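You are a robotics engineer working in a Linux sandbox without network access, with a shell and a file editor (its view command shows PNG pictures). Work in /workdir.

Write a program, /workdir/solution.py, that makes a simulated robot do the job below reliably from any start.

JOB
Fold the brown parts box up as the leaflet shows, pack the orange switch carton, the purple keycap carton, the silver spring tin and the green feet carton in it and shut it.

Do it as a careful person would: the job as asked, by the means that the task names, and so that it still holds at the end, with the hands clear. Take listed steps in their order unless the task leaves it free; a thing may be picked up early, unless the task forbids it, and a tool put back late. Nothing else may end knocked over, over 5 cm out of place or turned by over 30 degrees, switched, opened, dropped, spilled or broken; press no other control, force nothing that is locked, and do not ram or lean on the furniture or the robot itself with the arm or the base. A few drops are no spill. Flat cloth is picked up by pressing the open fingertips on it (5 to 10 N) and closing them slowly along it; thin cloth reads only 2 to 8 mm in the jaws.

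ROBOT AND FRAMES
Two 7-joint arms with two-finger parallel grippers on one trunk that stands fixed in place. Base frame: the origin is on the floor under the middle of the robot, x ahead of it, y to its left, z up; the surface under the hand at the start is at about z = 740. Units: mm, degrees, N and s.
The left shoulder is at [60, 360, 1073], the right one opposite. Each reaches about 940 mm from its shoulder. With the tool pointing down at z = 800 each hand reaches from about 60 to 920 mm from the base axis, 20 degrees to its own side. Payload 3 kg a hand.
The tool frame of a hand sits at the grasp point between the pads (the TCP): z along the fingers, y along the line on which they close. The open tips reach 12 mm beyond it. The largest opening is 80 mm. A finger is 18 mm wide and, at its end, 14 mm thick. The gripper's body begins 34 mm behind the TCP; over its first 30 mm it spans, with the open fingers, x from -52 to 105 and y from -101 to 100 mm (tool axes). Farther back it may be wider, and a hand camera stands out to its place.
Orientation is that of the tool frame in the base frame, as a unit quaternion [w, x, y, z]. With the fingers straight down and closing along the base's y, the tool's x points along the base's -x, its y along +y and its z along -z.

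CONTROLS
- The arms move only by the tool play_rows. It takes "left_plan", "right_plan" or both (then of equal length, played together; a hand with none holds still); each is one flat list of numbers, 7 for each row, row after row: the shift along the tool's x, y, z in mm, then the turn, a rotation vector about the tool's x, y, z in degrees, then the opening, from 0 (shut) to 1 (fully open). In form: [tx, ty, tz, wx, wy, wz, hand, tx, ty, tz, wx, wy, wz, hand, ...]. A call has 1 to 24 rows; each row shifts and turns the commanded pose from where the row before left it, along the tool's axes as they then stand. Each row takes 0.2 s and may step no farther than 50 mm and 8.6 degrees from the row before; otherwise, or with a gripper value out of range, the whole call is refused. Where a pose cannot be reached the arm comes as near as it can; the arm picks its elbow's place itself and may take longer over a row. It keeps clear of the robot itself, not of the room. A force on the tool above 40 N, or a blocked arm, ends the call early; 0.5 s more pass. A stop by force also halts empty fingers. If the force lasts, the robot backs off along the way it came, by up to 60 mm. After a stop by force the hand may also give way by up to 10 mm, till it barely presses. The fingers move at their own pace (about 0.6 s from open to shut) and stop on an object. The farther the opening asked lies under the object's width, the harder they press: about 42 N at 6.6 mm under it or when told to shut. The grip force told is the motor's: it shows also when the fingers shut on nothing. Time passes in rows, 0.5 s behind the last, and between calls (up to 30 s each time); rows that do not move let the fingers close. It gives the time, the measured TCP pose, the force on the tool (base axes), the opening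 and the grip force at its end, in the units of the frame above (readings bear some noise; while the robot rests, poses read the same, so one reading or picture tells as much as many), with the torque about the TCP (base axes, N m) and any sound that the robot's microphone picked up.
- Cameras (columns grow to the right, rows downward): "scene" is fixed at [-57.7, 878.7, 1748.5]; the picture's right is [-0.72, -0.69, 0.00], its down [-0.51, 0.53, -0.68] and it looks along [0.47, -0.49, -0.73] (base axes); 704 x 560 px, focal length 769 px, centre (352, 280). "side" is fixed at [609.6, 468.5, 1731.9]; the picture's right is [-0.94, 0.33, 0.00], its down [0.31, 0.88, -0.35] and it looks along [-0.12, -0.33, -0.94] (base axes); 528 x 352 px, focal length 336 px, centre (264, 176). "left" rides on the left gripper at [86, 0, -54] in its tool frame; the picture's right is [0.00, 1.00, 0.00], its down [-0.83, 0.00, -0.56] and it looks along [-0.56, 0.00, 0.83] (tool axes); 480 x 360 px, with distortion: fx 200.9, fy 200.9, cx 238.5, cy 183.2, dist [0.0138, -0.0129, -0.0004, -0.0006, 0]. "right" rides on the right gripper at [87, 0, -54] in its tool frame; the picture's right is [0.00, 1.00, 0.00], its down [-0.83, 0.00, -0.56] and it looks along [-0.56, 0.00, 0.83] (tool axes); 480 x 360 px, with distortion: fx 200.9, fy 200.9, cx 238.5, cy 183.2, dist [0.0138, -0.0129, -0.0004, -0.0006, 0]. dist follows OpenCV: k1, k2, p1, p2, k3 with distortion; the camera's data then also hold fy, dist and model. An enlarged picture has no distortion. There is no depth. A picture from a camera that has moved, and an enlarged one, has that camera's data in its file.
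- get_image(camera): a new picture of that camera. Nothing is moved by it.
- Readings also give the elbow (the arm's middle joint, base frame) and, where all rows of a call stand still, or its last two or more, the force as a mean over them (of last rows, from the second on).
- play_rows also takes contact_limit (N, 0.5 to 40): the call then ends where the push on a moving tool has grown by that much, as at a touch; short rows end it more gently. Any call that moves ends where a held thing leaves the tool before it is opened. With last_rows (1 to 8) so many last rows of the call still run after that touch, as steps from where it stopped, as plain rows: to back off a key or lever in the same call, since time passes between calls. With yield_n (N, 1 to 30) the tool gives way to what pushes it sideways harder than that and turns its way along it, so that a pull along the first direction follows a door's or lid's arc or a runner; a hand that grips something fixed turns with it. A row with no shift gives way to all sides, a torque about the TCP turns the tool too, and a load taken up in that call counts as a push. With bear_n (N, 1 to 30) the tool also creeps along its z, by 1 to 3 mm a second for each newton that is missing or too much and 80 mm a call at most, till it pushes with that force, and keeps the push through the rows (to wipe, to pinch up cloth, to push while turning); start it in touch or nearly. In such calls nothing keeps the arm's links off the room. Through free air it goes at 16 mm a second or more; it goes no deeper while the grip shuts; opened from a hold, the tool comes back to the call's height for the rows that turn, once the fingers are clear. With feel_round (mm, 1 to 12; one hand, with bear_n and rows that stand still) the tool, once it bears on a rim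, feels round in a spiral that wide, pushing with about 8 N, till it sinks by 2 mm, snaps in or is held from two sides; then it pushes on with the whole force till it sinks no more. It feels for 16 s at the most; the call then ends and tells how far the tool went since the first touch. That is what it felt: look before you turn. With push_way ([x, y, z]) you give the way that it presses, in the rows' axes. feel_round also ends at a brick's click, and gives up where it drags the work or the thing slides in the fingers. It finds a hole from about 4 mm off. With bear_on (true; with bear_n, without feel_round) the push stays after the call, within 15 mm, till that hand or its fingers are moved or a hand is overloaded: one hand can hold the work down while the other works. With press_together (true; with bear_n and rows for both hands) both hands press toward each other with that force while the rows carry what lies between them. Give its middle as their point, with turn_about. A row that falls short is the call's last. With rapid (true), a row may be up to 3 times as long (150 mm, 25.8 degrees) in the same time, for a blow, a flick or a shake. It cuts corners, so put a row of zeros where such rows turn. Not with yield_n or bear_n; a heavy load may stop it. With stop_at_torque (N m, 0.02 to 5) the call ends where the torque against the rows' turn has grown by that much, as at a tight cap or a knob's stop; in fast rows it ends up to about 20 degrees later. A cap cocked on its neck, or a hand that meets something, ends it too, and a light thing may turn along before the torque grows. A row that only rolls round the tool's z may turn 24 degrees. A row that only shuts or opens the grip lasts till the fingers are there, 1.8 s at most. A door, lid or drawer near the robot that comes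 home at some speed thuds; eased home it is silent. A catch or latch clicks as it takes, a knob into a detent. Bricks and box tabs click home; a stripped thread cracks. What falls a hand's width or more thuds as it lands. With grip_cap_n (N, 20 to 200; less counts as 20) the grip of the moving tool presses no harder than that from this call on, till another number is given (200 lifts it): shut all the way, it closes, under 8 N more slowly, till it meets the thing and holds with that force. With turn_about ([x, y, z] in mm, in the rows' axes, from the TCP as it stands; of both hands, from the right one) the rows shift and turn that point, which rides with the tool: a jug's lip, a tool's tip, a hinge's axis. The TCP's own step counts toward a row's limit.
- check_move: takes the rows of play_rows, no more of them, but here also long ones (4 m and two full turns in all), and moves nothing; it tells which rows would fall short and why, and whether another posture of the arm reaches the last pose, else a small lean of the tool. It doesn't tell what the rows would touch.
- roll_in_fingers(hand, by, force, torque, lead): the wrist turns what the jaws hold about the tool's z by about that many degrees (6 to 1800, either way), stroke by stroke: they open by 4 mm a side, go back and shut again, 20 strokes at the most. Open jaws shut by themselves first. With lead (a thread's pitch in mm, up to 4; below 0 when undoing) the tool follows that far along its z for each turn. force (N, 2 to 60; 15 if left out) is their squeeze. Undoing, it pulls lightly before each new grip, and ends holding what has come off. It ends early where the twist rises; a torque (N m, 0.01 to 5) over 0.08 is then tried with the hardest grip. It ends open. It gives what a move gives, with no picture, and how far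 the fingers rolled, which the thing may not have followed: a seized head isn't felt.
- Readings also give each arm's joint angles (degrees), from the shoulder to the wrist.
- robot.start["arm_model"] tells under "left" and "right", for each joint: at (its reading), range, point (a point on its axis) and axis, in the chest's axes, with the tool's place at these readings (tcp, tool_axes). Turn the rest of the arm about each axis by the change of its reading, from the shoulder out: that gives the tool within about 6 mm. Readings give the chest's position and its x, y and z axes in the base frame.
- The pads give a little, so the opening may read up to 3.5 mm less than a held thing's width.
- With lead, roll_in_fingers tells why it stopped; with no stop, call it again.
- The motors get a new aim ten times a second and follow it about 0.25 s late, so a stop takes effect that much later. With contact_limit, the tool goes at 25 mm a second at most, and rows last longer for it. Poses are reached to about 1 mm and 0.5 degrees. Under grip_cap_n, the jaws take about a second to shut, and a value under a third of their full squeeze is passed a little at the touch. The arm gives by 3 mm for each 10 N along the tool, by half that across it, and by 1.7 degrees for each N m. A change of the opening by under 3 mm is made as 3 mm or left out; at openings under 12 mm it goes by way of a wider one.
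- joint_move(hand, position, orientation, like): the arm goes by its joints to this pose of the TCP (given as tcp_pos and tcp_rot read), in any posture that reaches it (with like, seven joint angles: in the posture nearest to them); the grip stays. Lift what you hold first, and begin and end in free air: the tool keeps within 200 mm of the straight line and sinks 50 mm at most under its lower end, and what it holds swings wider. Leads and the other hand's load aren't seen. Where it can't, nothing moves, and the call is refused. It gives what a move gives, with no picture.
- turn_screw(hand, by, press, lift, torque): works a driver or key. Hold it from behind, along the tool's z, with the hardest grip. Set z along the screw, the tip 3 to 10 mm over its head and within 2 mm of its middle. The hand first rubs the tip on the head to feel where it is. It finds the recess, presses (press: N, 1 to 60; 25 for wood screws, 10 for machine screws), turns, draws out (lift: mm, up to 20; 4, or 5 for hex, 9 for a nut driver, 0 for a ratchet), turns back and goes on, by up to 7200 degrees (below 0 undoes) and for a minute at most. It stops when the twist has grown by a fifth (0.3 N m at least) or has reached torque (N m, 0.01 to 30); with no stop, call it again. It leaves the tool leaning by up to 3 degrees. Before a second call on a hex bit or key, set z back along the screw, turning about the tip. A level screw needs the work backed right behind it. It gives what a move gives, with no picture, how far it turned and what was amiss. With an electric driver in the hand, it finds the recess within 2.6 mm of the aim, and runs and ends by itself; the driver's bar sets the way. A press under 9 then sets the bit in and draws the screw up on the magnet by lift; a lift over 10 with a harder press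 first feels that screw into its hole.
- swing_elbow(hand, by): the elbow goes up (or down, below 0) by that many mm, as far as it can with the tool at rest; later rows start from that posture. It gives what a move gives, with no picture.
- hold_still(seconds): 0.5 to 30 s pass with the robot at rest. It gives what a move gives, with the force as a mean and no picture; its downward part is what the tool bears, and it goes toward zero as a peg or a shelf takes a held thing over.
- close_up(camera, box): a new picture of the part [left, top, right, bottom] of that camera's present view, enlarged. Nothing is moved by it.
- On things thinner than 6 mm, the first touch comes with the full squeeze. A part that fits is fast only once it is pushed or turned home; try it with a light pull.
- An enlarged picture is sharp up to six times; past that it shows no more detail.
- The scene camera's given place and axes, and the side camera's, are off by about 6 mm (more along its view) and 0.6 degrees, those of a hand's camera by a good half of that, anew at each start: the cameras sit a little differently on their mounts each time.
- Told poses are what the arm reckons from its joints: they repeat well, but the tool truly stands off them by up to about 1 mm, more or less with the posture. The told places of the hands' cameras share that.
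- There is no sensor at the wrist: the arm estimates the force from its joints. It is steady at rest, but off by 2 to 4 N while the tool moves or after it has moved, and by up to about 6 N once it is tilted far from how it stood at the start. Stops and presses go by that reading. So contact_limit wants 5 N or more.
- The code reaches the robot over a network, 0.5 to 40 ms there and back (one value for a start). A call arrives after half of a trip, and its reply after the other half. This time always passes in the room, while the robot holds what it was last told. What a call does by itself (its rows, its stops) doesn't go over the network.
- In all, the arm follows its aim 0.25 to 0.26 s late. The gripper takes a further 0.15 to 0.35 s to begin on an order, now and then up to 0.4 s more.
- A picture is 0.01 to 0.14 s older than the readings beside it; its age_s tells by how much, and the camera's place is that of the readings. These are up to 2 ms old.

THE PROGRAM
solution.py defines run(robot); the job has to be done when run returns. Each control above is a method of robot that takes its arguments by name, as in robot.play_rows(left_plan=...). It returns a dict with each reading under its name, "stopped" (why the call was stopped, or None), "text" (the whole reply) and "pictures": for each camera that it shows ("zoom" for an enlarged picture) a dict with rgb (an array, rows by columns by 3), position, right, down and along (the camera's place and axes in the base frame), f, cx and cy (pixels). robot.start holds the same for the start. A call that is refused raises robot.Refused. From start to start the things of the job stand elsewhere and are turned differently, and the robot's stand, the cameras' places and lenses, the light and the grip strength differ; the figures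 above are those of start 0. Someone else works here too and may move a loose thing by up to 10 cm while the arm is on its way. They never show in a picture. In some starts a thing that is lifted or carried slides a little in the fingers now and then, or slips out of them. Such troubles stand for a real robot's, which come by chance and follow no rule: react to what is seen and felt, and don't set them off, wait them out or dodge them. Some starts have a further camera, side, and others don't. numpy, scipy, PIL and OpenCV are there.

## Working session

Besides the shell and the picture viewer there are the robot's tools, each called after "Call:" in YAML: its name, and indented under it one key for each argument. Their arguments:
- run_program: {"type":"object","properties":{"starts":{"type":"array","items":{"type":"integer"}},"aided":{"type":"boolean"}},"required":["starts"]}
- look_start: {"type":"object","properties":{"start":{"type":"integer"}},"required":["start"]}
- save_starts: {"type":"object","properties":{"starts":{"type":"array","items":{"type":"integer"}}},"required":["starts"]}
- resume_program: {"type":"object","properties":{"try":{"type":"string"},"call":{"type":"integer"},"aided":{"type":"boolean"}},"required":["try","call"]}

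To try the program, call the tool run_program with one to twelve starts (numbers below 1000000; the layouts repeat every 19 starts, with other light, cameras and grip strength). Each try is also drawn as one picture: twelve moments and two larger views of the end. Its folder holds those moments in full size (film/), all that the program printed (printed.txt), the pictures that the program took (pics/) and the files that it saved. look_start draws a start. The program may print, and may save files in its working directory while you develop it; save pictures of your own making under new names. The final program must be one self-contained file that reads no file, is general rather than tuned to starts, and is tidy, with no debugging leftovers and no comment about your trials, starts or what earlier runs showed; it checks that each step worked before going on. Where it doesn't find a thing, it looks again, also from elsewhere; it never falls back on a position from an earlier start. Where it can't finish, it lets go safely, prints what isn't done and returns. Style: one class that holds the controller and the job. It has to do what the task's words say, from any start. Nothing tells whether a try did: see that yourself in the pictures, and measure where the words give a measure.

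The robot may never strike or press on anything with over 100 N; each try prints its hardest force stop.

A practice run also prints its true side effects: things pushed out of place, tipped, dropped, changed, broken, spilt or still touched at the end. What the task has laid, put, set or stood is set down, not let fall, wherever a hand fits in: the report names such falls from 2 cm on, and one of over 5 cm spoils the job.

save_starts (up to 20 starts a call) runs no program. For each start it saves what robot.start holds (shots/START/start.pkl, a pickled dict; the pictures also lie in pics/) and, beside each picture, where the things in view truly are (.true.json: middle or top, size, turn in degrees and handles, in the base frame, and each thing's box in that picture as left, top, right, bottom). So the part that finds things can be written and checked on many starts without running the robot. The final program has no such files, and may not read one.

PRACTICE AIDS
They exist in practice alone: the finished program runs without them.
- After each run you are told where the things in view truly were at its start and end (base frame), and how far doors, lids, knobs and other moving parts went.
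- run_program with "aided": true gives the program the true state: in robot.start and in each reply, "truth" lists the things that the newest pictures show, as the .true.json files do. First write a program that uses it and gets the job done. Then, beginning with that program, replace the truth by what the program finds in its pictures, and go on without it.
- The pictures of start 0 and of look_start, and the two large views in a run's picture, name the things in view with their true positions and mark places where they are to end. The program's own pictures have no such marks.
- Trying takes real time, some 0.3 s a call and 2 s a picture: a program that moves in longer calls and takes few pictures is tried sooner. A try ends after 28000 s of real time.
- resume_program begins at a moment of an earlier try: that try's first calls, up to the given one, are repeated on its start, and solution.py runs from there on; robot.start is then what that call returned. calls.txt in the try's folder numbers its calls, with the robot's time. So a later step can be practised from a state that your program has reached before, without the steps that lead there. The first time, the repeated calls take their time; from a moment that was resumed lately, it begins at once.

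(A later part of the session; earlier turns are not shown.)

```bash
cd /workdir && cat src/c_vision.py src/d_watch.py
```

```text
    # ---------------------------------------------------------------- seeing

    def photograph(self, hand):
        """A picture without distortion, with the parts that the robot hides marked."""
        picture = self.call('get_image', camera=hand)['pictures'][hand]
        K = np.array([[picture['f'], 0, picture['cx']], [0, picture.get('fy', picture['f']), picture['cy']], [0, 0, 1]])
        rgb = np.asarray(picture['rgb'], np.float32)
        maps = cv2.initUndistortRectifyMap(K, np.asarray(picture.get('dist', np.zeros(5)), float), None, K,
                                           rgb.shape[1::-1], cv2.CV_32FC1)
        view = {'hand': hand, 'K': K, 'eye': vec(*picture['position']),
                'axes': np.array([picture[key] for key in ('right', 'down', 'along')], float),
                'rgb': cv2.remap(rgb, *maps, cv2.INTER_LINEAR, borderMode=cv2.BORDER_REPLICATE)}
        robot = []
        for which in HANDS:
            point, R, opening = self.measured(which)
            parts = gripper(opening)
            if which != hand:
                parts += [block((-55, 110), (-20, 20), (-90, -42)), block((-70, 70), (-70, 90), (-360, -108))]
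            robot += [part @ R.T + point for part in parts]
        view['hidden'] = cv2.dilate(self.silhouette(view, robot), np.ones((9, 9), np.uint8)) > 0
        if hand not in self.white:
            self.white[hand] = self.table_colour(view)
        return self.classify(view)

    def classify(self, view):
        """Add three maps: 'plain' is 1 on the table and 0 on card in any shade, 'card' marks the brown pixels,
        'cover' those where no outline can be made out."""
        red, green, blue = np.moveaxis(view['rgb'] / self.white[view['hand']], -1, 0)
        view['plain'] = ((blue - 0.62 * red) / 0.38).astype(np.float32)
        red, green, blue = (cv2.GaussianBlur(c, (0, 0), 0.8) for c in (red, green, blue))
        warmth = (red - blue) / (red + green + blue + 0.05)
        shadow = np.interp(red, (0.35, 0.65), (0.14, 0.085))  # the card's glow warms the shadows on the table
        view['card'] = (warmth > shadow) & (warmth < 0.33) & (green < red) & (green > blue) & (red > 0.12)
        view['cover'] = view['hidden'] | (np.maximum(red, blue) < 0.4) & ~view['card']
        return view

    def table_colour(self, view):
        spots = block(np.arange(400, 760, 6), np.arange(-350, 560, 6), [TABLE])
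        rgb = self.sample(view, view['rgb'], spots)[self.visible(view, spots)]
        warmth = (rgb[:, 0] - rgb[:, 2]) / (rgb.sum(1) + 1)
        grey = (warmth > -0.08) & (warmth < 0.1) & (rgb.min(1) > 60)
        if grey.sum() < 100:
            raise Setback('the table is not in view')
        return np.median(rgb[grey & (warmth <= np.percentile(warmth[grey], 70))], 0)

    def to_camera(self, view, points, mount=None):
        mount = self.mount[view['hand']] if mount is None else mount
        return ((points - view['eye']) @ view['axes'].T - mount[:3]) @ rot(mount[3:])

    def project(self, view, points, mount=None):
        local = self.to_camera(view, points, mount)
        return (local / np.maximum(local[..., 2:], 1e-3)) @ view['K'][:2].T

    @staticmethod
    def lookup(image, pixels, outside=0):
        """An image's values at pixel coordinates of any shape."""
        flat = np.clip(pixels, -9999, 9999).astype(np.float32).reshape(-1, 2)
        rows = np.resize(flat, (len(flat) // 1000 + 1, 1000, 2))
        values = cv2.remap(image.astype(np.float32), rows, None, cv2.INTER_LINEAR, borderValue=outside)
        return values.reshape(-1, *image.shape[2:])[:len(flat)].reshape(pixels.shape[:-1] + image.shape[2:])

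    def sample(self, view, image, points):
        return self.lookup(image, self.project(view, points))

    def visible(self, view, points):
        return self.sample(view, ~view['hidden'], points) > 0.99

    def rim(self, view, solid):
        """The corners of a convex solid's outline in a view, as weights of the solid's own corners."""
        depth = self.to_camera(view, solid)[:, 2] - 15
        own = np.eye(len(solid))
        weights = [*own[depth > 0], *((depth[i] * own[j] - depth[j] * own[i]) / (depth[i] - depth[j])
                                      for i in np.flatnonzero(depth > 0) for j in np.flatnonzero(depth <= 0))]
        if len(weights) < 3:
            return own[:0]
        weights = np.array(weights)
        pixels = self.project(view, weights @ solid).astype(np.float32)
        return weights[cv2.convexHull(pixels, returnPoints=False).ravel()]

    def silhouette(self, view, solids):
        mask = np.zeros(view['rgb'].shape[:2], np.uint8)
        for solid in solids:
            corners = self.rim(view, solid) @ solid
            if len(corners) > 2:
                cv2.fillPoly(mask, [np.round(8 * self.project(view, corners)).astype(np.int32)], 1, shift=3)
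        return mask

    def outline(self, view, solids, cover):
        """Spots along the visible outline of solids, as weights of all their corners, and its normals."""
        starts = np.cumsum([0, *map(len, solids)])
        spots, normals = [np.zeros((0, starts[-1]))], [np.zeros((0, 2))]
        for solid, start in zip(solids, starts):
            rim = self.rim(view, solid)
            pixels = self.project(view, rim @ solid)
            for i in range(len(rim)):
                count = round(np.linalg.norm((rim[i] - rim[i - 1]) @ solid) / 4)
                du, dv = pixels[i] - pixels[i - 1]
                if count and np.hypot(du, dv) > 1:
                    t = (np.arange(count)[:, None] + 0.5) / count
                    spots.append(np.zeros((count, starts[-1])))
                    spots[-1][:, start:start + len(solid)] = rim[i - 1] + (rim[i] - rim[i - 1]) * t
                    normals.append(np.tile(vec(dv, -du) / np.hypot(du, dv), (count, 1)))
        spots, normals = np.vstack(spots), np.vstack(normals)
        across = self.project(view, spots @ np.vstack(solids))[:, None] + normals[:, None] * vec(-3, 2, 4)[:, None]
        free = (self.lookup(self.silhouette(view, solids), across[:, 1:]) < 0.3).all(1)
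        free &= (self.lookup(cover, across, outside=1) < 0.01).all(1)
        return spots[free], normals[free]

    def edges(self, image, pixels, normals, reach):
        """How far along each normal the image steps up from about 0 toward 1; NaN where it does not."""
        offsets = np.arange(-reach - 2.5, reach + 2.6, 0.5)
        line = self.lookup(image, pixels[:, None] + normals[:, None] * offsets[:, None], outside=np.nan)
        inside, outside, slope = line[:, :-10], line[:, 10:], line[:, 7:-3] - line[:, 3:-7]
        offsets = offsets[5:-5]
        good = (outside - inside > 0.3) & (inside < 0.45 * outside)
        merit = np.where(good, np.nan_to_num(slope) * (1 - 0.3 * (offsets / reach) ** 2), 0)
        near = np.abs(offsets - offsets[merit.argmax(1), None]) < 1.1
        weight = np.where(near, np.maximum(np.nan_to_num(slope), 0) ** 3, 0)
        return np.where(merit.max(1) > 0.12, weight @ offsets / (weight.sum(1) + 1e-9), np.nan)

    def fit(self, views, shape, start, spread, image='plain', reaches=(9, 5, 3, 3), mounts=False):
        """Adjust the values of shape(values), a list of convex solids, till its outline lies on the edges.

        With `mounts` the last twelve values are the errors of the two cameras' mounts.
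        Gives the values and, for each view, how many outline spots were found and how many looked for.
        """
        def mount(values, view):
            return values[-12:].reshape(2, 6)[list(HANDS).index(view['hand'])] if mounts else None

        start, spread = np.array(start, float), np.array(spread, float)
        values = start.copy()
        for reach in reaches:
            solids = shape(values)
            trials = [(trial, np.vstack(shape(trial))) for trial in values + 0.05 * np.eye(len(values))]
            slopes, misses, tally = [np.zeros((0, len(values)))], [[]], []
            for view in views:
                spots, normals = self.outline(view, solids, view['cover'])
                pixels = self.project(view, spots @ np.vstack(solids))
                miss = self.edges(view[image], pixels, normals, reach)
                found = np.isfinite(miss)
                moves = [((self.project(view, spots[found] @ corners, mount(trial, view)) - pixels[found])
                          * normals[found]).sum(1) / 0.05 for trial, corners in trials]
                slopes.append(np.array(moves).T)
                misses.append(miss[found])
                tally.append(((np.abs(miss[found]) < 1.5).sum(), len(miss)))
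            slope, miss, change = np.vstack(slopes), np.concatenate(misses), np.zeros(len(values))
            for scale in (reach / 2, reach / 4, reach / 6):
                weight = 0.4 / (1 + ((miss - slope @ change) / scale) ** 2)
                change = np.linalg.solve(slope.T * weight @ slope + np.diag(spread ** -2),
                                         slope.T @ (weight * miss) + (start - values) / spread ** 2)
            values += change
            if mounts:
                self.mount = dict(zip(HANDS, values[-12:].reshape(2, 6).copy()))
        return values, np.array(tally)

    def panels(self, box, angle):
        """The corners of all panels in the base frame."""
        placed = {'floor': (rot(Z, box[2]), vec(*box[:2], TABLE))}
        for name, (parent, crease, azimuth, _) in list(PANELS.items())[1:]:
            R, origin = placed[parent]
            fold = rot(heading(azimuth - 90), angle.get(name, 0))
            placed[name] = R @ fold, origin + R @ (crease - fold @ crease)
        return [PANELS[name][3] @ R.T + origin for name, (R, origin) in placed.items()]

    def fit_box(self, views, spread=(6, 6, 3), reaches=(9, 5, 3, 3)):
        """The box's place and the angles of its raised panels, with the tally of the fit."""
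        raised = [name for name in CREASES if self.angle[name] > 0 and name not in self.locked]

        def shape(values):
            return self.panels(values, {**self.angle, **dict(zip(raised, values[3:]))})

        values, tally = self.fit(views, shape, [*self.box, *(self.angle[name] for name in raised)],
                                 [*spread, *[4] * len(raised)], reaches=reaches)
        return values[:3], dict(zip(raised, np.maximum(values[3:], 0))), tally.sum(0)

    def mismatch(self, views, angle):
        """How many pixels tell against the box having these angles."""
        solids = self.panels(self.box, {**self.angle, **angle})
        return sum(((self.silhouette(view, solids) != view['card']) & ~view['hidden']).sum() for view in views)

    def search(self, views, masks, shape, near, level, cell, half, turns):
        """The place (x, y, yaw) where the shadows that shape(place) casts from the cameras cover the masks best."""
        xs, ys = np.arange(200, 950, cell), np.arange(-450, 750, cell)
        xs, ys = (np.pad(v, half, 'reflect', reflect_type='odd') for v in (xs, ys))
        spots = block(xs, ys, [level]).reshape(len(xs), len(ys), 3)
        on_table = (spots[..., 0] > self.edge + 15) & (spots[..., 0] < self.leaflet + 10)
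        maps = [((2 * self.sample(view, mask, spots) - 1) * self.visible(view, spots) * on_table).astype(np.float32)
                for view, mask in zip(views, masks)]
        best = -np.inf
        for yaw in turns:
            score = 0
            for view, seen in zip(views, maps):
                shadow = np.zeros((2 * half + 1, 2 * half + 1), np.uint8)
                for solid in shape((*near, yaw)):
                    rays = solid - view['eye']
                    cast = (view['eye'] + rays * (level - view['eye'][2]) / rays[:, 2:])[:, :2]
                    corners = np.round((cast - near)[:, ::-1] / cell + half).astype(np.int32)
                    cv2.fillPoly(shadow, [cv2.convexHull(corners)], 1)
                pattern = 2.0 * shadow - cv2.dilate(shadow, np.ones((half // 5 | 1,) * 2, np.uint8))
                score = score + cv2.matchTemplate(seen, pattern.astype(np.float32), cv2.TM_CCORR)
            i, j = np.unravel_index(score.argmax(), score.shape)
            if score[i, j] > best:
                best, place = score[i, j], vec(xs[i + half], ys[j + half], yaw)
        return place

    def search_box(self, views):
        return self.search(views, [view['card'] for view in views], lambda box: self.panels(box, self.angle),
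                           vec(520, 200) if self.box is None else self.box[:2], TABLE, 5, 69, range(-180, 180, 3))

    def coloured(self, view, name):
        """The pixels that have a part's colour; those of the tin are grey and do not blend into the table."""
        rgb = cv2.GaussianBlur(view['rgb'], (0, 0), 0.8)
        hue, saturation, _ = cv2.split(cv2.cvtColor(rgb / self.white[view['hand']], cv2.COLOR_RGB2HSV))
        if PARTS[name].hues:
            low, high = PARTS[name].hues
            brown = (hue > 26) & (hue < 50) & (rgb[..., 0] < 235)
            return (saturation > 0.13) & ((hue - low) % 360 < high - low) & ~brown
        span = view['K'][0, 0] * PARTS[name].size[0] / (view['eye'][2] - TABLE - 20)
        grey = saturation < 0.13
        shade = gaussian_filter(rgb[..., 1] * grey, 3) / (gaussian_filter(1.0 * grey, 3) + 1e-6)
        even = grey & ~binary_dilation(grey & (np.abs(rgb[..., 1] - shade) > 6))
        _, areas = cv2.connectedComponents(even.astype(np.uint8), connectivity=4)
        table = even & (np.bincount(areas.ravel())[areas] > 2 * span ** 2)
        return binary_opening(grey & ~table, iterations=2)

    def cover(self, view, point):
        """The pixels where the robot, or a panel that stands before a point, hides what lies there."""
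        before = [panel for panel in self.panels(self.box, self.angle)
                  if np.prod((np.array([view['eye'], point]) - panel[0]) @ (panel[len(panel) // 2] - panel[0])) < 0]
        return view['hidden'] | (self.silhouette(view, before) > 0)

    def set_off(self, view, solid):
        """Add the map 'ground', 0 for the colours inside a solid's outline and 1 for those round it; set 'cover'."""
        view['cover'] = self.cover(view, solid.mean(0))
        mask = self.silhouette(view, [solid])
        ring = cv2.dilate(mask, np.ones((25, 25))) - cv2.dilate(mask, np.ones((5, 5)))
        bins = tuple(np.moveaxis(view['rgb'].clip(0, 255).astype(int) // 8, -1, 0))
        shares = []
        for area in (cv2.erode(mask, np.ones((5, 5))), ring):
            counts = np.zeros((32, 32, 32))
            np.add.at(counts, bins, area * ~view['cover'])
            shares.append(gaussian_filter(counts, 1.0)[bins] / (counts.sum() + 1) + 1e-6)
        view['ground'] = (shares[1] / sum(shares)).astype(np.float32)
        return (mask > 0) & ~view['cover']

    def fit_part(self, views, name, place):
        """A part's (x, y, yaw, level) fitted from near `place`, or None if it is not seen there."""
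        spread = [6, 6, 6 if PARTS[name].hues else 0.1, 2 if len(views) > 1 else 0.1]
        for reaches in ((8, 5), (4, 3), (3, 3)):
            areas = [self.set_off(view, top_face(name, *place)) for view in views]
            place, tally = self.fit(views, lambda values: [top_face(name, *values)], place, spread, 'ground', reaches)
        found, sought = tally.sum(0)
        share = np.mean([self.coloured(view, name)[area].sum() / (area.sum() + 1) for view, area in zip(views, areas)])
        return place if found > 0.65 * sought + 3 and share > 0.2 else None

    def search_part(self, views, name, near):
        part = PARTS[name]
        masks = [self.coloured(view, name) for view in views]
        for _ in range(3):
            rough = self.search(views, masks, lambda place: [top_face(name, *place)], near,
                                TABLE + CARD + part.size[2], 2.5, 30, range(0, 180, 10) if part.hues else [0])
            place = self.fit_part(views, name, (*rough, TABLE + CARD))
            if place is not None:
                return place
            for view, mask in zip(views, masks):
                mask &= self.silhouette(view, [top_face(name, *rough)]) == 0
        return None

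    def fit_upset(self, views, masks, name, near, stance, level):
        """How well a part that rests about like `stance` on `level` covers the masks, and how it then lies."""
        corners = body(name, 0, stance)
        lit = slice(None) if PARTS[name].hues else corners[:, 2] > 8
        height = level + corners[:, 2].max()

        def pose(place, change=(0,) * 6):
            return vec(*place[:2], height) + change[:3], rot(change[3:], 2) @ rot(Z, place[2]) @ stance

        place = self.search(views, masks, lambda place: [body(name, *pose(place))[lit]], near, height, 2.5, 40,
                            range(0, 180, 15))
        votes = [(mask - 0.4) * ~self.cover(view, pose(place)[0]) for view, mask in zip(views, masks)]

        def cost(change):
            solid = body(name, *pose(place, change))
            agreement = sum(vote[self.silhouette(view, [solid[lit]]) > 0].sum() for view, vote in zip(views, votes))
            return 30 * abs(min(solid[:, 2]) - level) ** 0.7 + 2 * np.hypot(*change[3:5]) - agreement

        best = np.zeros(6)
        for step in (10, 6, 3):
            options = {'initial_simplex': best + step * np.eye(7, 6), 'maxfev': 200}
            best = minimize(cost, best, method='Nelder-Mead', options=options).x
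        return -cost(best), pose(place, best)

    def search_upset(self, views, name, near):
        """The middle and the axes of a part that may stand, lean or lie on something, or None if it is not seen."""
        masks = [self.coloured(view, name) for view in views]
        rests = [(np.eye(3), 0), (np.eye(3), 20), (rot(X, 90), 0), (rot(Y, 90), 0)]
        merit, pose = max((self.fit_upset(views, masks, name, near, stance, TABLE + CARD + up) for stance, up in rests),
                          key=lambda fit: fit[0])
        return pose if merit > (400 if PARTS[name].hues else 80) else None

    # ---------------------------------------------------------------- keeping track of the box

    def lookout(self, hand, middle=None, camera=90, toward=90, lean=15, offset=(0, 190)):
        """A pose high on the hand's own side from which its camera sees the box; given for the left hand."""
        side = HANDS[hand]
        x, y = np.clip(self.at((0, 45, 0))[:2] if middle is None else middle, (420, 60), (620, 330))
        return vec(x + offset[0], y + side * offset[1], TABLE + 230), tool(side * camera, side * toward, lean), OPEN

    def look(self, **how):
        self.travel({hand: self.lookout(hand, **how) for hand in HANDS}, 130)
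        return [self.photograph(hand) for hand in HANDS]

    def aside(self, hand):
        return self.lookout(hand, (450, 220), offset=(0, 370))

    def stand_aside(self, hand):
        self.travel({hand: self.aside(hand)}, 130)

    def survey(self):
        """Look for the flat blank from one place after another."""
        for middle in ((520, 200), (520, 200), (460, 60), (600, 330), (600, 60), (460, 330)):
            try:
                return self.measure_blank(middle)
            except Setback as why:
                print(f'looking for the blank: {why}')
                self.regroup()
        raise Impasse('the flat blank was not found')

    def measure_blank(self, middle):
        """Find the blank, and from it the errors of the cameras' mounts and the free part of the table."""
        self.mount = {hand: np.zeros(6) for hand in HANDS}
        self.box = self.search_box(self.look(middle=middle))
        self.settle_arms()
        views = (self.look() + self.look(camera=180, toward=60, lean=25, offset=(-30, 140))
                 + self.look(camera=0, toward=130, lean=30, offset=(20, 140)))
        values, tally = self.fit(views, lambda values: self.panels(values, self.angle),
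                                 [*self.box, *np.zeros(12)], [20, 20, 5, *[4, 4, 4, 0.5, 0.5, 0.5] * 2],
                                 reaches=(14, 9, 6, 4, 3, 3), mounts=True)
        if (tally[:, 0] <= 0.6 * tally[:, 1] + 20).any():
            raise Setback('its outline was not made out')
        self.box = values[:3]
        self.measure_table(views)
        self.travel({hand: self.lookout(hand) for hand in HANDS}, 130)
        self.settle_arms()

    def map_table(self, views):
        """The axes of a grid on the table, and which of its cells beside the box are seen, are taken, are blue."""
        xs, ys = np.arange(150, 1000, 5), np.arange(-400, 520, 5)
        spots = block(xs, ys, [TABLE]).reshape(len(xs), len(ys), 3)
        known, taken, blue = np.zeros((3, *spots.shape[:2]), bool)
        for view in views:
            rgb = self.sample(view, view['rgb'], spots) / self.white[view['hand']]
            warmth = (rgb[..., 0] - rgb[..., 2]) / (rgb.sum(-1) + 0.05)
            own = cv2.dilate(self.silhouette(view, self.panels(self.box, self.angle)), np.ones((9, 9), np.uint8))
            seen = self.visible(view, spots) & (self.sample(view, own, spots) == 0)
            known |= seen
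            taken |= seen & ((np.abs(warmth) > 0.08) | (rgb.max(-1) < 0.35))
            blue |= seen & (warmth < -0.15) & (rgb[..., 2] > 0.2)
        return xs, ys, known, binary_opening(taken, np.ones((3, 3))), binary_opening(blue, np.ones((3, 3)))

    def measure_table(self, views):
        """Where the table's front edge is, and how near the leaflet and the tray come."""
        xs, ys, _, taken, blue = self.map_table(views)
        across = (taken & ~blue)[:, (ys > 40) & (ys < 400)].T
        self.edge = np.percentile([xs[row & (xs < 480)].max(initial=150) for row in across], 75)
        self.leaflet = np.percentile([xs[row & (xs > self.edge + 400)].min(initial=1000) for row in across], 15) - 25
        i, j = np.nonzero(blue & (xs[:, None] > self.edge) & (xs[:, None] < self.leaflet) & (ys < 200))
        tray = np.column_stack([xs[i], ys[j]])
        self.tray = tray[:, 1].max(initial=-100)
        self.tray_middle = np.median(tray, 0) if len(tray) else vec(520, -170)

    def free_spot(self, views, near, on_tray):
        """A spot with bare table or tray all round it, handy for the right arm and not far from `near`."""
        xs, ys, known, taken, blue = self.map_table(views)
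        x, y = np.meshgrid(xs, ys, indexing='ij')
        room = 5 * distance_transform_edt((blue if on_tray else known & ~taken) & (x > self.edge) & (x < self.leaflet))
        handy = (self.bearing('right', (x, y))[0] > 440) & (x < 700) & (y > -300) & (y < self.box[1])
        best = np.argmax(40 * handy + np.minimum(room, 90) - 0.05 * np.hypot(x - near[0], y - near[1]))
        return vec(x.flat[best], y.flat[best], TABLE)

    def read_box(self, views, unsure):
        """Fit the box with the `unsure` angles as expected and as searched for.

        Gives the better fit: its merit, which is over 0 if it can be trusted, the box's place and its angles.
        """
        self.box = self.fit_box(views, (15, 15, 6), (16, 10, 6, 3))[0]
        expected = dict(self.angle)
        fits = [(*self.fit_box(views, reaches=(5, 3, 3)), expected, -20)]
        for name in unsure:
            self.angle[name] = min(range(0, 121, 5), key=lambda a: self.mismatch(views, {name: a})
                                   + abs(a - expected[name]))
        fits.append((*self.fit_box(views, reaches=(12, 7, 4, 3)), self.angle, 0))
        box, refined, (found, sought), angle, _ = max(fits, key=lambda fit: 2 * fit[2][0] - fit[2][1] + fit[4])
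        return found - 0.7 * sought - 40, box, {**angle, **refined}

    def inspect(self, before):
        """Look at the box from both sides and update its place and its angles, which were `before` till a step."""
        loose = [name for name in CREASES if name not in self.locked]
        worked = {name: before[name] for name in loose if self.angle[name] != before[name]}
        aimed, undone = dict(self.angle), {**self.angle, **worked}
        guesses = (aimed, worked), (aimed, worked), (undone, worked), (aimed, loose)
        for middle in (None, None, (520, 200), (460, 60), (600, 330), None):
            try:
                views, fits = self.look(middle=middle), []
                for angle, unsure in guesses:
                    self.angle = dict(angle)
                    if fits:
                        self.box = self.search_box(views)
                    fits.append(self.read_box(views, unsure))
                    merit, self.box, self.angle = max(fits, key=lambda fit: fit[0])
                    if merit > 0:
                        return self.settle_arms()
            except Setback as why:
                print(f'looking at the box: {why}')
                self.regroup()
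        raise Impasse('the box was lost from sight')

    def approach(self, hand, pose, height=88):
        """Go over a box-frame pose and, before a step first touches the box, make sure that it has not moved."""
        self.hover(hand, pose, height)
        if self.untouched:
            box, _, (found, sought) = self.fit_box([self.photograph(which) for which in HANDS], (2, 2, 0.7))
            if found < 0.4 * sought or np.linalg.norm(box - self.box) > 4.5:
                raise Setback('the box has moved')
            self.untouched = False

    def achieve(self, what, done, work, tries=4):
        """Repeat a step until the box is seen to be as `done` asks. The step notes the angles that it aims for."""
        for _ in range(tries):
            if done():
                return
            before = dict(self.angle)
            try:
                work()
            except Setback as why:
                print(f'{what}: {why}')
                self.let_go()
            self.inspect(before)
            self.untouched = True
        if not done():
            raise Impasse(f'could not {what}')

    def let_go(self):
        """Open the fingers where they are and lift both hands clear, the left one first."""
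        for hand in HANDS:
            wide = min(OPEN, self.width(hand) + 14) if self.locked else OPEN
            for by, opening in ((0, wide), (15, None), (70, None)):
                try:
                    if self.aim[hand][0][2] < TABLE + 225 or not by:
                        self.nudge(hand, by * Z, opening, step=10)
                except Setback as why:
                    print(f'while letting go: {why}')
            self.resync(hand)
```

```bash
cd /workdir && cat src/e_fold.py
```

```text
    def regroup(self):
        """Let go and bring each arm to its own side in its plain posture."""
        self.let_go()
        for hand in HANDS:
            with suppress(Setback):
                self.settle(hand, self.aside(hand))

    # ---------------------------------------------------------------- holding and moving the box

    @staticmethod
    def reach(hand, pose):
        """How far the wrist is from the shoulder in a base-frame pose; the arm is straight at 719."""
        along = pose[1][:, 2]
        back = vec(60, 360 * HANDS[hand], 1073) - pose[0] + WRIST * along
        return np.hypot(np.linalg.norm(np.cross(back, along)) - 88, back @ along)

    def strain(self, hand, pose, nearest=250):
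        """How near a base-frame pose comes to the limits of the arm; over 0 it is hardly within them."""
        reach = self.reach(hand, pose)
        return max(reach - 700, nearest - reach, 3 * (abs(self.wrist(hand, pose)[2]) - 155))

    def pin(self, hand, pose):
        self.approach(hand, pose, 115)
        self.move(hand, [shifted(pose, 4 * Z)])
        free = self.force(hand)[2]
        self.move(hand, [shifted(pose, -0.5 * Z)], 1)
        self.move(hand, [shifted(pose, -9 * Z)], 2)
        push = max(self.force(hand)[2] - free, 10)
        self.nudge(hand, -Z * np.clip(9 * (23 / push - 1), 0, 5), step=2)

    def unpin(self, hand, height=88):
        self.nudge(hand, (self.lag(hand)[2] + 5) * Z, step=3)
        self.rise(hand, height)

    @staticmethod
    def on_side(s, tilt, y=0, lean=0, camera=270):
        """The pose that pinches the side wall at s, which stands at the angle `tilt`."""
        out, up = 25 * circle(tilt)
        return tip((s * (96.5 + out), y, CARD / 2 + up), rot(Y, s * (90 - tilt)) @ tool(camera, 90, lean), 0)

    @staticmethod
    def on_front(camera=0):
        return tip((0, -58.2, 27), tool(camera), 0)

    def pinch(self, hand, pose, thickness=CARD, opening=48, press=0):
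        """Come down along the fingers round a wall, grip it and press it down by `press`."""
        back = shifted(pose, -35 * pose[1][:, 2], opening)
        self.approach(hand, back)
        self.move(hand, [back, shifted(pose, 0, opening)], 25)
        self.move(hand, [pose])
        if not max(0.6, thickness - 4) < self.width(hand) < thickness + 4:
            raise Setback('the fingers missed the card')
        if press:
            self.move(hand, [shifted(pose, -press * Z)], 1.5)

    def unpinch(self, hand, opening=40, press=0):
        if press:
            self.nudge(hand, press * Z)
        self.nudge(hand, opening=opening)
        self.nudge(hand, -40 * self.aim[hand][1][:, 2])
        self.rise(hand)

    def is_at(self, place):
        return np.abs(self.box[:2] - place[:2]).max() < 15 and abs(wrap(self.box[2] - place[2])) < 6

    def slide(self, place, grips, thickness):
        """Slide the box toward a place by the (hand, pose) that gets it farthest, clear of leaflet and tray."""
        middle = vec(0, 45, 0)
        a, b = self.at(middle), self.at(middle, place)
        stations = []
        for t in np.linspace(0, 1, 31):
            yaw = self.box[2] + t * wrap(place[2] - self.box[2])
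            box = vec(*(a + (b - a) * t - rot(Z, yaw) @ middle)[:2], yaw)
            corners = np.vstack(self.panels(box, self.angle))
            dodge = vec(min(0, self.leaflet - corners[:, 0].max()), max(0, self.tray + 12 - corners[:, 1].min()), 0)
            stations.append(box + dodge * min(1, 6 * t))

        def within_reach(grip):
            hand, pose = grip
            return list(itertools.takewhile(lambda box: self.strain(hand, self.to_base(pose, box)) < 0, stations))

        hand, pose = grip = max(grips, key=lambda grip: len(within_reach(grip)))
        way = within_reach(grip)
        if len(way) < 2:
            raise Impasse('the box is out of reach')
        self.stand_aside(other(hand))
        self.pinch(hand, pose, thickness)
        self.play({hand: [self.to_base(shifted(pose, 3 * Z), box) for box in way]}, 15)
        self.box = way[-1]
        self.unpinch(hand, press=-3)

    def slide_by_side(self, place):
        sides = [(name, s) for name, s in (('left', -1), ('right', 1)) if self.angle[f'{name} side'] > 60]
        self.slide(place, [(hand, self.on_side(s, self.angle[f'{name} side'], camera=camera))
                           for name, s in sides for hand in (name, other(name)) for camera in (270, 90)], CARD)

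    def slide_by_front(self, place):
        self.slide(place, [(hand, self.on_front(camera)) for hand in ('right', 'left') for camera in (0, 180)], 10)

    # ---------------------------------------------------------------- folding

    def stand_up(self, names):
        """Raise and crease one of these flat panels, with the hands in the roles that give them most room."""
        role = self.choose_role(names)
        self.tried.append(role)
        holder = other(role.worker)
        self.stand_aside(holder)
        self.hover(role.worker, self.waiting(role), 130)
        if self.angle[role.name] < 28:
            self.pin(holder, self.pinning(role, 68))
            self.angle[role.name] = 42
            self.lift_edge(role)
            self.unpin(holder, 30)
        self.pin(holder, self.pinning(role, 30))
        self.angle[role.name] = 81 if 'side' in role.name else 90
        self.crease(role)
        self.unpin(holder)

    def choose_role(self, names):
        """The best way to raise one of these panels that the arms can take; it leaves them in the posture for it."""
        for swing in (55, 0):
            self.spread_elbows(swing)
            for role in self.roles(names):
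                if self.can_play(self.rehearsal(role)):
                    return role
        raise Impasse(f'the arms cannot get at the {" or the ".join(names)}')

    def roles(self, names):
        """The ways to raise these panels, the best first. The holder can only slant while nothing stands."""
        stances = [(0, 0)]
        if max(self.angle.values()) < 60:
            stances += [(slant, y) for slant in (60, -60) for y in (0, 35, -35)]
        roles = [Role(name, worker, camera, slant, y if 'side' in name else 182) for name in names
                 for worker in HANDS for camera in (270, 90) for slant, y in stances]
        roles = [role for role in roles if not role.slant or abs(self.pinning(role, 68)[0][1]) < 40]
        return sorted(roles, key=self.room, reverse=True)

    def rehearsal(self, role):
        """The chief poses of raising a panel in order, each with its hand."""
        worker, holder = role.worker, other(role.worker)
        moves = [(holder, self.to_box(self.aside(holder))), (worker, shifted(self.waiting(role), 118 * Z))]
        if self.angle[role.name] < 28:
            clear = shifted(self.on_edge(role, role.length + 45, 0), 76 * Z)
            moves += [(holder, shifted(self.pinning(role, 68), 70 * Z)), (holder, self.pinning(role, 68)),
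                      (worker, clear), (worker, self.on_edge(role, role.length + 6, 0)),
                      (worker, self.on_edge(role, 0, 45, 6, 44)), (worker, clear)]
        return moves + [(holder, self.pinning(role, 30)), (worker, shifted(self.beside(role, 10), 56 * Z)),
                        (worker, self.beside(role)), (worker, self.on_face(role, 160)),
                        (worker, shifted(self.on_face(role, 75), 40 * Z))]

    def room(self, role):
        """How well a role suits: arms apart and well within their limits, a free table, not tried in vain."""
        moves = [(hand, self.to_base(pose)) for hand, pose in self.rehearsal(role)]
        last = dict(moves[:-1])
        arms = [np.linspace((60, 360 * side), (last[hand][0] - WRIST * last[hand][1][:, 2])[:2], 20)
                for hand, side in HANDS.items()]
        apart = np.linalg.norm(arms[0][:, None] - arms[1], axis=2).min()
        strain = max(self.strain(hand, pose, 330) for hand, pose in moves)
        landing = self.at(self.on_edge(role, role.length + 60, 0)[0])
        crowded = max(0, self.edge + 10 - landing[0], self.tray + 15 - landing[1], landing[0] + 60 - self.leaflet)
        repeats = sum(1 + (tried[:2] == role[:2]) + (tried == role) for tried in self.tried if tried.name == role.name)
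        cramped = 3 * max(0, 50 - apart) + 3 * max(0, strain) + 0.1 * max(strain, -100) + 10 * crowded
        skew = 0.3 * abs(role.slant) + 0.3 * abs(role.y) + 0.1 * abs(self.wrist(*moves[1])[2])
        return apart + 2 * self.angle[role.name] - cramped - skew - 25 * repeats

    def waiting(self, role):
        camera = role.camera if self.angle[role.name] < 28 else role.outward
        return tip((role.sign * 195, role.y, 0), tool(camera), OPEN)

    @staticmethod
    def pinning(role, x):
        """The pose in which the holder's fingertips touch the flat card, x from its middle on the far side."""
        away = role.outward + 180 + role.slant
        y = min(role.y, 164)
        x, lean = (62, 21) if role.slant else (x, 15)
        spot = vec(-role.sign * x, y + 42 * heading(away)[1], CARD + 8.5 * circle(lean)[1])
        return tip(spot, tool(away, away, lean), 48)

    @staticmethod
    def on_edge(role, out, up, lean=2.5, opening=OPEN):
        """The pose in which the worker's outer pad is so far out from the panel's crease and so high."""
        spot = role.crease + vec(role.sign * out, 0, up)
        return pad(spot, tool(role.camera, role.outward, lean), opening, role.outward)

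    @staticmethod
    def on_face(role, angle):
        """The pose in which the worker's shut fingers push on the outside of the panel at this angle."""
        out, (c, n) = heading(role.outward), circle(angle)
        spot = role.crease + vec(0, 4, CARD / 2) + (37 if 'side' in role.name else 31) * (c * out + n * Z)
        return against(spot, n * out - c * Z, tool(role.outward, role.outward, 15))

    @staticmethod
    def beside(role, off=0):
        """The pose in which the worker's shut fingers stand just under the edge of the half-raised panel."""
        spot = role.crease + vec(role.sign * (role.length + 2 + off), 4, CARD / 2 + 0.4 * role.length)
        return against(spot, heading(role.outward), tool(role.outward, role.outward, 15))

    def lift_edge(self, role):
        """Press a pad against the edge of a flat panel and carry the edge up round its crease, twice."""
        hand, s, length, at = role.worker, role.sign, role.length, partial(self.on_edge, role)

        def arc(radius, angles, **how):
            return [at(radius * circle(a)[0], table + radius * circle(a)[1], **how) for a in angles]

        self.hover(hand, at(length + 45, 0))
        self.move(hand, [at(length + 6, 15), at(length + 6, 5)])
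        self.move(hand, [at(length + 6, -1.5)], 1)
        table = self.lag(hand)[2] - 1.5
        radius = length - 4.5
        self.move(hand, [at(length + 6, table - 1), at(radius, table - 1)], 1)
        radius -= np.clip(1.3 * (4.8 - s * self.lag(hand)[0]), 0, 4)
        self.move(hand, [at(radius, table + up) for up in (-1, -1, 1, 3)] + arc(radius, range(8, 41, 4)), 5)
        narrow = {'lean': 6, 'opening': 44}
        self.move(hand, [at(length + 7, 30)] + [at(length + 7, up, **narrow) for up in (30, 30, 8)], 8)
        radius = length - 5.5
        self.move(hand, [at(length + 6, table + 3, **narrow)], 3)
        for _ in range(4):
            self.move(hand, [at(radius, table + 3, **narrow)], 2)
            if s * self.lag(hand)[0] > 1.2:
                break
            self.box[:2] = self.at(-2 * s * X)[:2]
        self.move(hand, arc(radius, range(8, 81, 4), **narrow), 3)
        self.wait(4)
        self.move(hand, arc(radius + 3, (70, 60, 50), **narrow) + [at(length + 5, 0.7 * length, **narrow)], 8)
        self.hover(hand, at(length + 45, 0, opening=0))

    def crease(self, role):
        """Push a raised panel well past upright and hold it there, so that it springs back to upright."""
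        hand, peak = role.worker, 140 if 'side' in role.name else 154
        self.hover(hand, self.beside(role, 10))
        self.move(hand, [shifted(self.beside(role, 10), 25 * Z), self.beside(role)])
        self.move(hand, [self.on_face(role, angle) for angle in np.linspace(38, peak, 16)], 6)
        self.wait(7)
        self.move(hand, [self.on_face(role, angle) for angle in np.linspace(peak, 75, 10)], 10)
        self.rise(hand)

    def fold_ears(self, side):
        """Pinch each ear of a side and turn it in round its crease, while the other hand holds the other side."""
        s, holder = -HANDS[side], other(side)
        c, n = circle(83)
        up, inward = vec(s * c, 0, n), vec(-s * n, 0, c)

        def at(t, angle, opening=0, back=0):
            along = t * Y * circle(angle)[0] + inward * circle(angle)[1]
            R = np.column_stack([-along, np.cross(up, along), -up])
            return tip(vec(s * 96.5, t * 58, CARD / 2) + 39 * along + (32 + back) * up, R, opening)

        self.spread_elbows(55)
        self.pinch(holder, self.on_side(-s, 77), press=3)
        for t, name in ((-1, f'{side} front ear'), (1, f'{side} back ear')):
            start = self.angle[name]
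            if start < 65:
                self.pinch(side, at(t, start), opening=32)
                self.angle[name] = 85
                self.move(side, [at(t, a) for a in np.linspace(start, 145, 19)[1:]])
                self.wait(8)
                self.move(side, [at(t, a) for a in np.linspace(145, 85, 9)[1:]])
                self.unpinch(side, 28)
        self.unpinch(holder, press=3)

    def rock(self, hand, grip, wall, peak, rest):
        """Tip the box over the crease of a long wall by `peak` for a while; the wall then springs back to `rest`.

        The hand bears down over that crease and drags it on, so the box rolls over even if it turns in the fingers.
        """
        _, crease, azimuth, _ = PANELS[wall]
        grip = shifted(grip, 7 * Z)

        def tipped(t, push=1):
            R = rot(heading(azimuth + 90), t * peak)
            drag, press = np.interp(t, (0.5, 1), (0, 14)), np.interp(t, (0.05, 0.25, 0.75, 1), (0, 6, 6, 3))
            return crease + R @ (grip[0] - crease) + push * (drag * heading(azimuth) - press * Z), R @ grip[1], 0

        way = np.linspace(0, 1, round(peak / 5) + 1)
        self.pinch(hand, grip)
        self.angle[wall] = rest
        self.move(hand, [tipped(t) for t in way[1:]])
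        self.wait(8)
        self.move(hand, [tipped(t, 0) for t in way[-2::-1]])
        self.unpinch(hand)

    def start_front_wall(self):
        self.rock('right', self.on_side(1, 88, y=-44, lean=30), 'front wall', 59, 30)

    @staticmethod
    def astride(y, z, opening, lean=0):
        """The pose with a finger on each side of the front wall and the inner pad's end at (y, z)."""
        return pad((50, y, z), tool(0, 270, lean), opening, 90)

    def rolling(self, total, wall, off=0, opening=None):
        """The pose in which a pad bears on the inner wall when the three front creases add up to `total`."""
        def way(angle):
            return circle(180 - angle)

        radius = np.interp(total, [28, 60, 100, 130, 160, 190, 215, 270], [26, 33, 36, 32, 31, 34, 39, 41])
        lean, normal = np.interp(total, [190, 250], [25, 0]), -way(total + 90)
        y, z = (vec(-61.5, 1.5) + 49.3 * way(wall) + 6.7 * way((wall + total) / 2) + radius * way(total)
                + normal * (off + 1.5 + max(0, -13.5 * circle(lean) @ normal)))
        return self.astride(y, z, opening or (48 if total < 190 else min(48, (y + 65) / circle(lean)[0])), lean)

    def way_to_roll(self):
        """The poses that lead to where rolling begins, and the front wall's angle and the creases' total there.

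        An inner wall that already hangs over would drag the ears along, so then the outer finger first stands it up.
        """
        wall, hook = self.angle['front wall'], self.angle['wall top'] + self.angle['inner wall']
        if wall + hook < 55:
            return [self.astride(y, 32, 48, 25) for y in (-180, -160)], 28, 28
        if hook < 88:
            return [self.rolling(wall + hook, wall, off, 68) for off in (25, 12, 3)], wall, wall + hook
        out, up = 49.3 * circle(wall)
        spots = [(-69.5 - out, up - 10, OPEN)] + [(-64.5, 38, opening) for opening in range(80, 47, -4)]
        return [pad((50, y, z), tool(0, 270, 25), opening, 270) for y, z, opening in spots], 89, 190

    def lock_front_wall(self):
        """Roll front wall, wall top and inner wall over the ears with one finger, then press the tabs home."""
        entry, wall, bent = self.way_to_roll()
        totals = np.arange(max(bent, 40), 246, 5)
        upright = np.clip(bent + 2 * (89 - wall), bent + 10, max(200, bent + 20))
        walls = 89 - (89 - wall) * np.clip((upright - totals) / (upright - bent), 0, 1) ** 1.35
        self.pinch('left', self.on_side(-1, 88, y=10, lean=30), press=3)
        self.approach('right', entry[0], 88 if bent < 55 else 100)
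        self.angle.update(LOCKED)
        self.move('right', entry, 45 if bent < 55 else 10)
        self.move('right', list(map(self.rolling, totals, walls)), 5, may_lose=True)
        if any(self.press_tabs() for _ in range(3)):
            self.locked = LOCKED
            self.move('right', [self.astride(-44, 14, 28)], 4, may_lose=True)
        else:
            self.move('right', [self.rolling(total, 89, 12, OPEN) for total in range(245, 184, -15)], 8, may_lose=True)
        self.unpinch('left', press=3)
        self.hover('left', self.to_box(self.lookout('left')))
        self.rise('right')

    def press_tabs(self):
        """Squeeze the double wall upright, ease the grip so that the pads can slide, and bear down on its top.

        The hand rises while it squeezes, which keeps the tabs from digging into the floor.
        """
        self.clicks = 0
        self.move('right', [self.astride(-40, 11, 26)] * 4, 3, may_lose=True)
        for z in range(12, 28, 3):
            self.move('right', [self.astride(-58, z, 0)] * 5, 3, may_lose=True)
            if self.width('right') < 11:
                break
        else:
            return False
        self.wait(1)
        eased = max(0, min(self.width('right'), 9.4) - 1.3)
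        self.nudge('right', opening=eased, may_lose=True)
        self.move('right', [shifted(self.astride(-58, 4, 0), 0, eased)], 1.5, may_lose=True)
        for _ in range(8):
            self.nudge('right', -2 * Z, step=1, may_lose=True)
            if self.force('right')[2] > 26:
                break
        return self.clicks > 0

    @staticmethod
    def on_lid(back, lid, along=113):
        """The point so far along the lid when back wall and lid are folded by these angles."""
        return vec(0, *(vec(61.5, 1.5) + 49 * circle(back) + along * circle(back + lid)))

    def fold_back_wall(self):
        self.stand_aside('right')
        self.rock('left', self.on_side(-1, 89, y=36, lean=-35), 'back wall', 92, 40)

    @contextmanager
    def front_held(self):
        """Hold the box down by one finger of the right hand on the front wall, out of the lid's way."""
        def on_wall(z, y=-61):
            return tip((97, y, z), tool(270, 270, 45), OPEN, x=8.75)

        def check_hold():
            if self.lag('right')[2] < 1.5:
                raise Setback('the finger is off the front wall')

        self.approach('right', on_wall(62), 130)
        self.move('right', [on_wall(62), on_wall(54)], 20)
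        self.move('right', [on_wall(44.5)], 1.5)
        check_hold()
        yield
        check_hold()
        self.move('right', [on_wall(56), on_wall(58, -105), on_wall(100, -140)], 10)

    def crease_flap(self):
        """Take the flap between the fingers and turn it over, while laying back wall and lid open by it."""
        def bite(back, lid, slope, opening=0, off=0):
            spot = self.on_lid(back, lid, 112) + vec(-45, *(24 + off) * circle(slope))
            return tip(spot, tool(180, 90, 90 - slope), opening)

        angles = [self.angle[name] for name in ('back wall', 'lid', 'lid flap')]
        start, peak, end = (*angles[:2], min(sum(angles), 125)), (3, 0, 117), (16, 0, 84)
        self.stand_aside('left')
        with self.front_held():
            self.hover('left', bite(*start, OPEN, 70), 230)
            self.move('left', [bite(*start, OPEN, off) for off in (70, 0)], 20)
            self.move('left', [bite(*start)])
            if self.width('left') < 0.6:
                raise Setback('the fingers missed the flap')
            self.angle.update({'back wall': 15, 'lid': 0.4 * angles[1], 'lid flap': 60})
            self.move('left', [bite(*station) for station in np.linspace(start, peak, 16)[1:]])
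            self.wait(8)
            self.move('left', [bite(*station) for station in np.linspace(peak, end, 7)[1:]])
            self.unpinch('left')

    def is_laid_open(self):
        return self.angle['lid flap'] > 40 and self.angle['lid'] < 35

    def seat_tabs(self):
        """Press on the inner edge of the wall top over both tabs, which every grip on that wall draws up a little."""
        self.stand_aside('left')
        self.pin('right', tip((0, -50.5, 51), tool(270), OPEN))
        self.wait(3)
        if self.lag('right')[2] < 6:
            raise Setback('the fingers missed the wall top')
        self.angle.update({'wall top': 90, 'inner wall': 89.5})
        self.unpin('right')

    def standing(self, *names, least):
        return lambda: all(self.angle[name] > least for name in names)

    def bring(self, place):
        slide = self.slide_by_front if self.locked else self.slide_by_side
        self.achieve('slide the box into place', partial(self.is_at, place), partial(slide, place))

    @property
    def across(self):
        """The place where the right hand has the front of the box and the left hand the lid."""
        return vec(max(500, self.edge + 140), max(150, self.tray + 135), -25)

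    def fold_walls(self):
        sides = ['left side', 'right side']
        place = vec(min(max(490, self.edge + 175), self.leaflet - 265), max(200, self.tray + 180), -90)
        self.achieve('raise a side', lambda: max(self.angle[name] for name in sides) > 70,
                     lambda: self.stand_up(sides), 6)
        for name in sides:
            self.bring(place)
            self.achieve(f'raise the {name}', self.standing(name, least=70), partial(self.stand_up, [name]))
        for side in HANDS:
            self.bring(place)
            self.achieve(f'fold the {side} ears in', self.standing(f'{side} front ear', f'{side} back ear', least=64),
                         partial(self.fold_ears, side))
        self.achieve('start the front wall', self.standing('front wall', least=22), self.start_front_wall)
        self.bring(place)
        self.achieve('lock the front wall', lambda: self.locked, self.lock_front_wall)

    def fold_lid(self):
        self.bring(self.across)
        self.achieve('fold the back wall', self.standing('back wall', least=30), self.fold_back_wall)
        self.achieve('fold the flap', self.is_laid_open, self.crease_flap)
        for name in ('left lid wing', 'right lid wing'):
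            self.bring(vec(max(455, self.edge + 85), max(180, self.tray + 175), -90))
            self.achieve(f'raise the {name}', self.standing(name, least=84), partial(self.stand_up, [name]))
        self.bring(self.across)
        self.achieve('seat the tabs', self.standing('wall top', least=85), self.seat_tabs)
```

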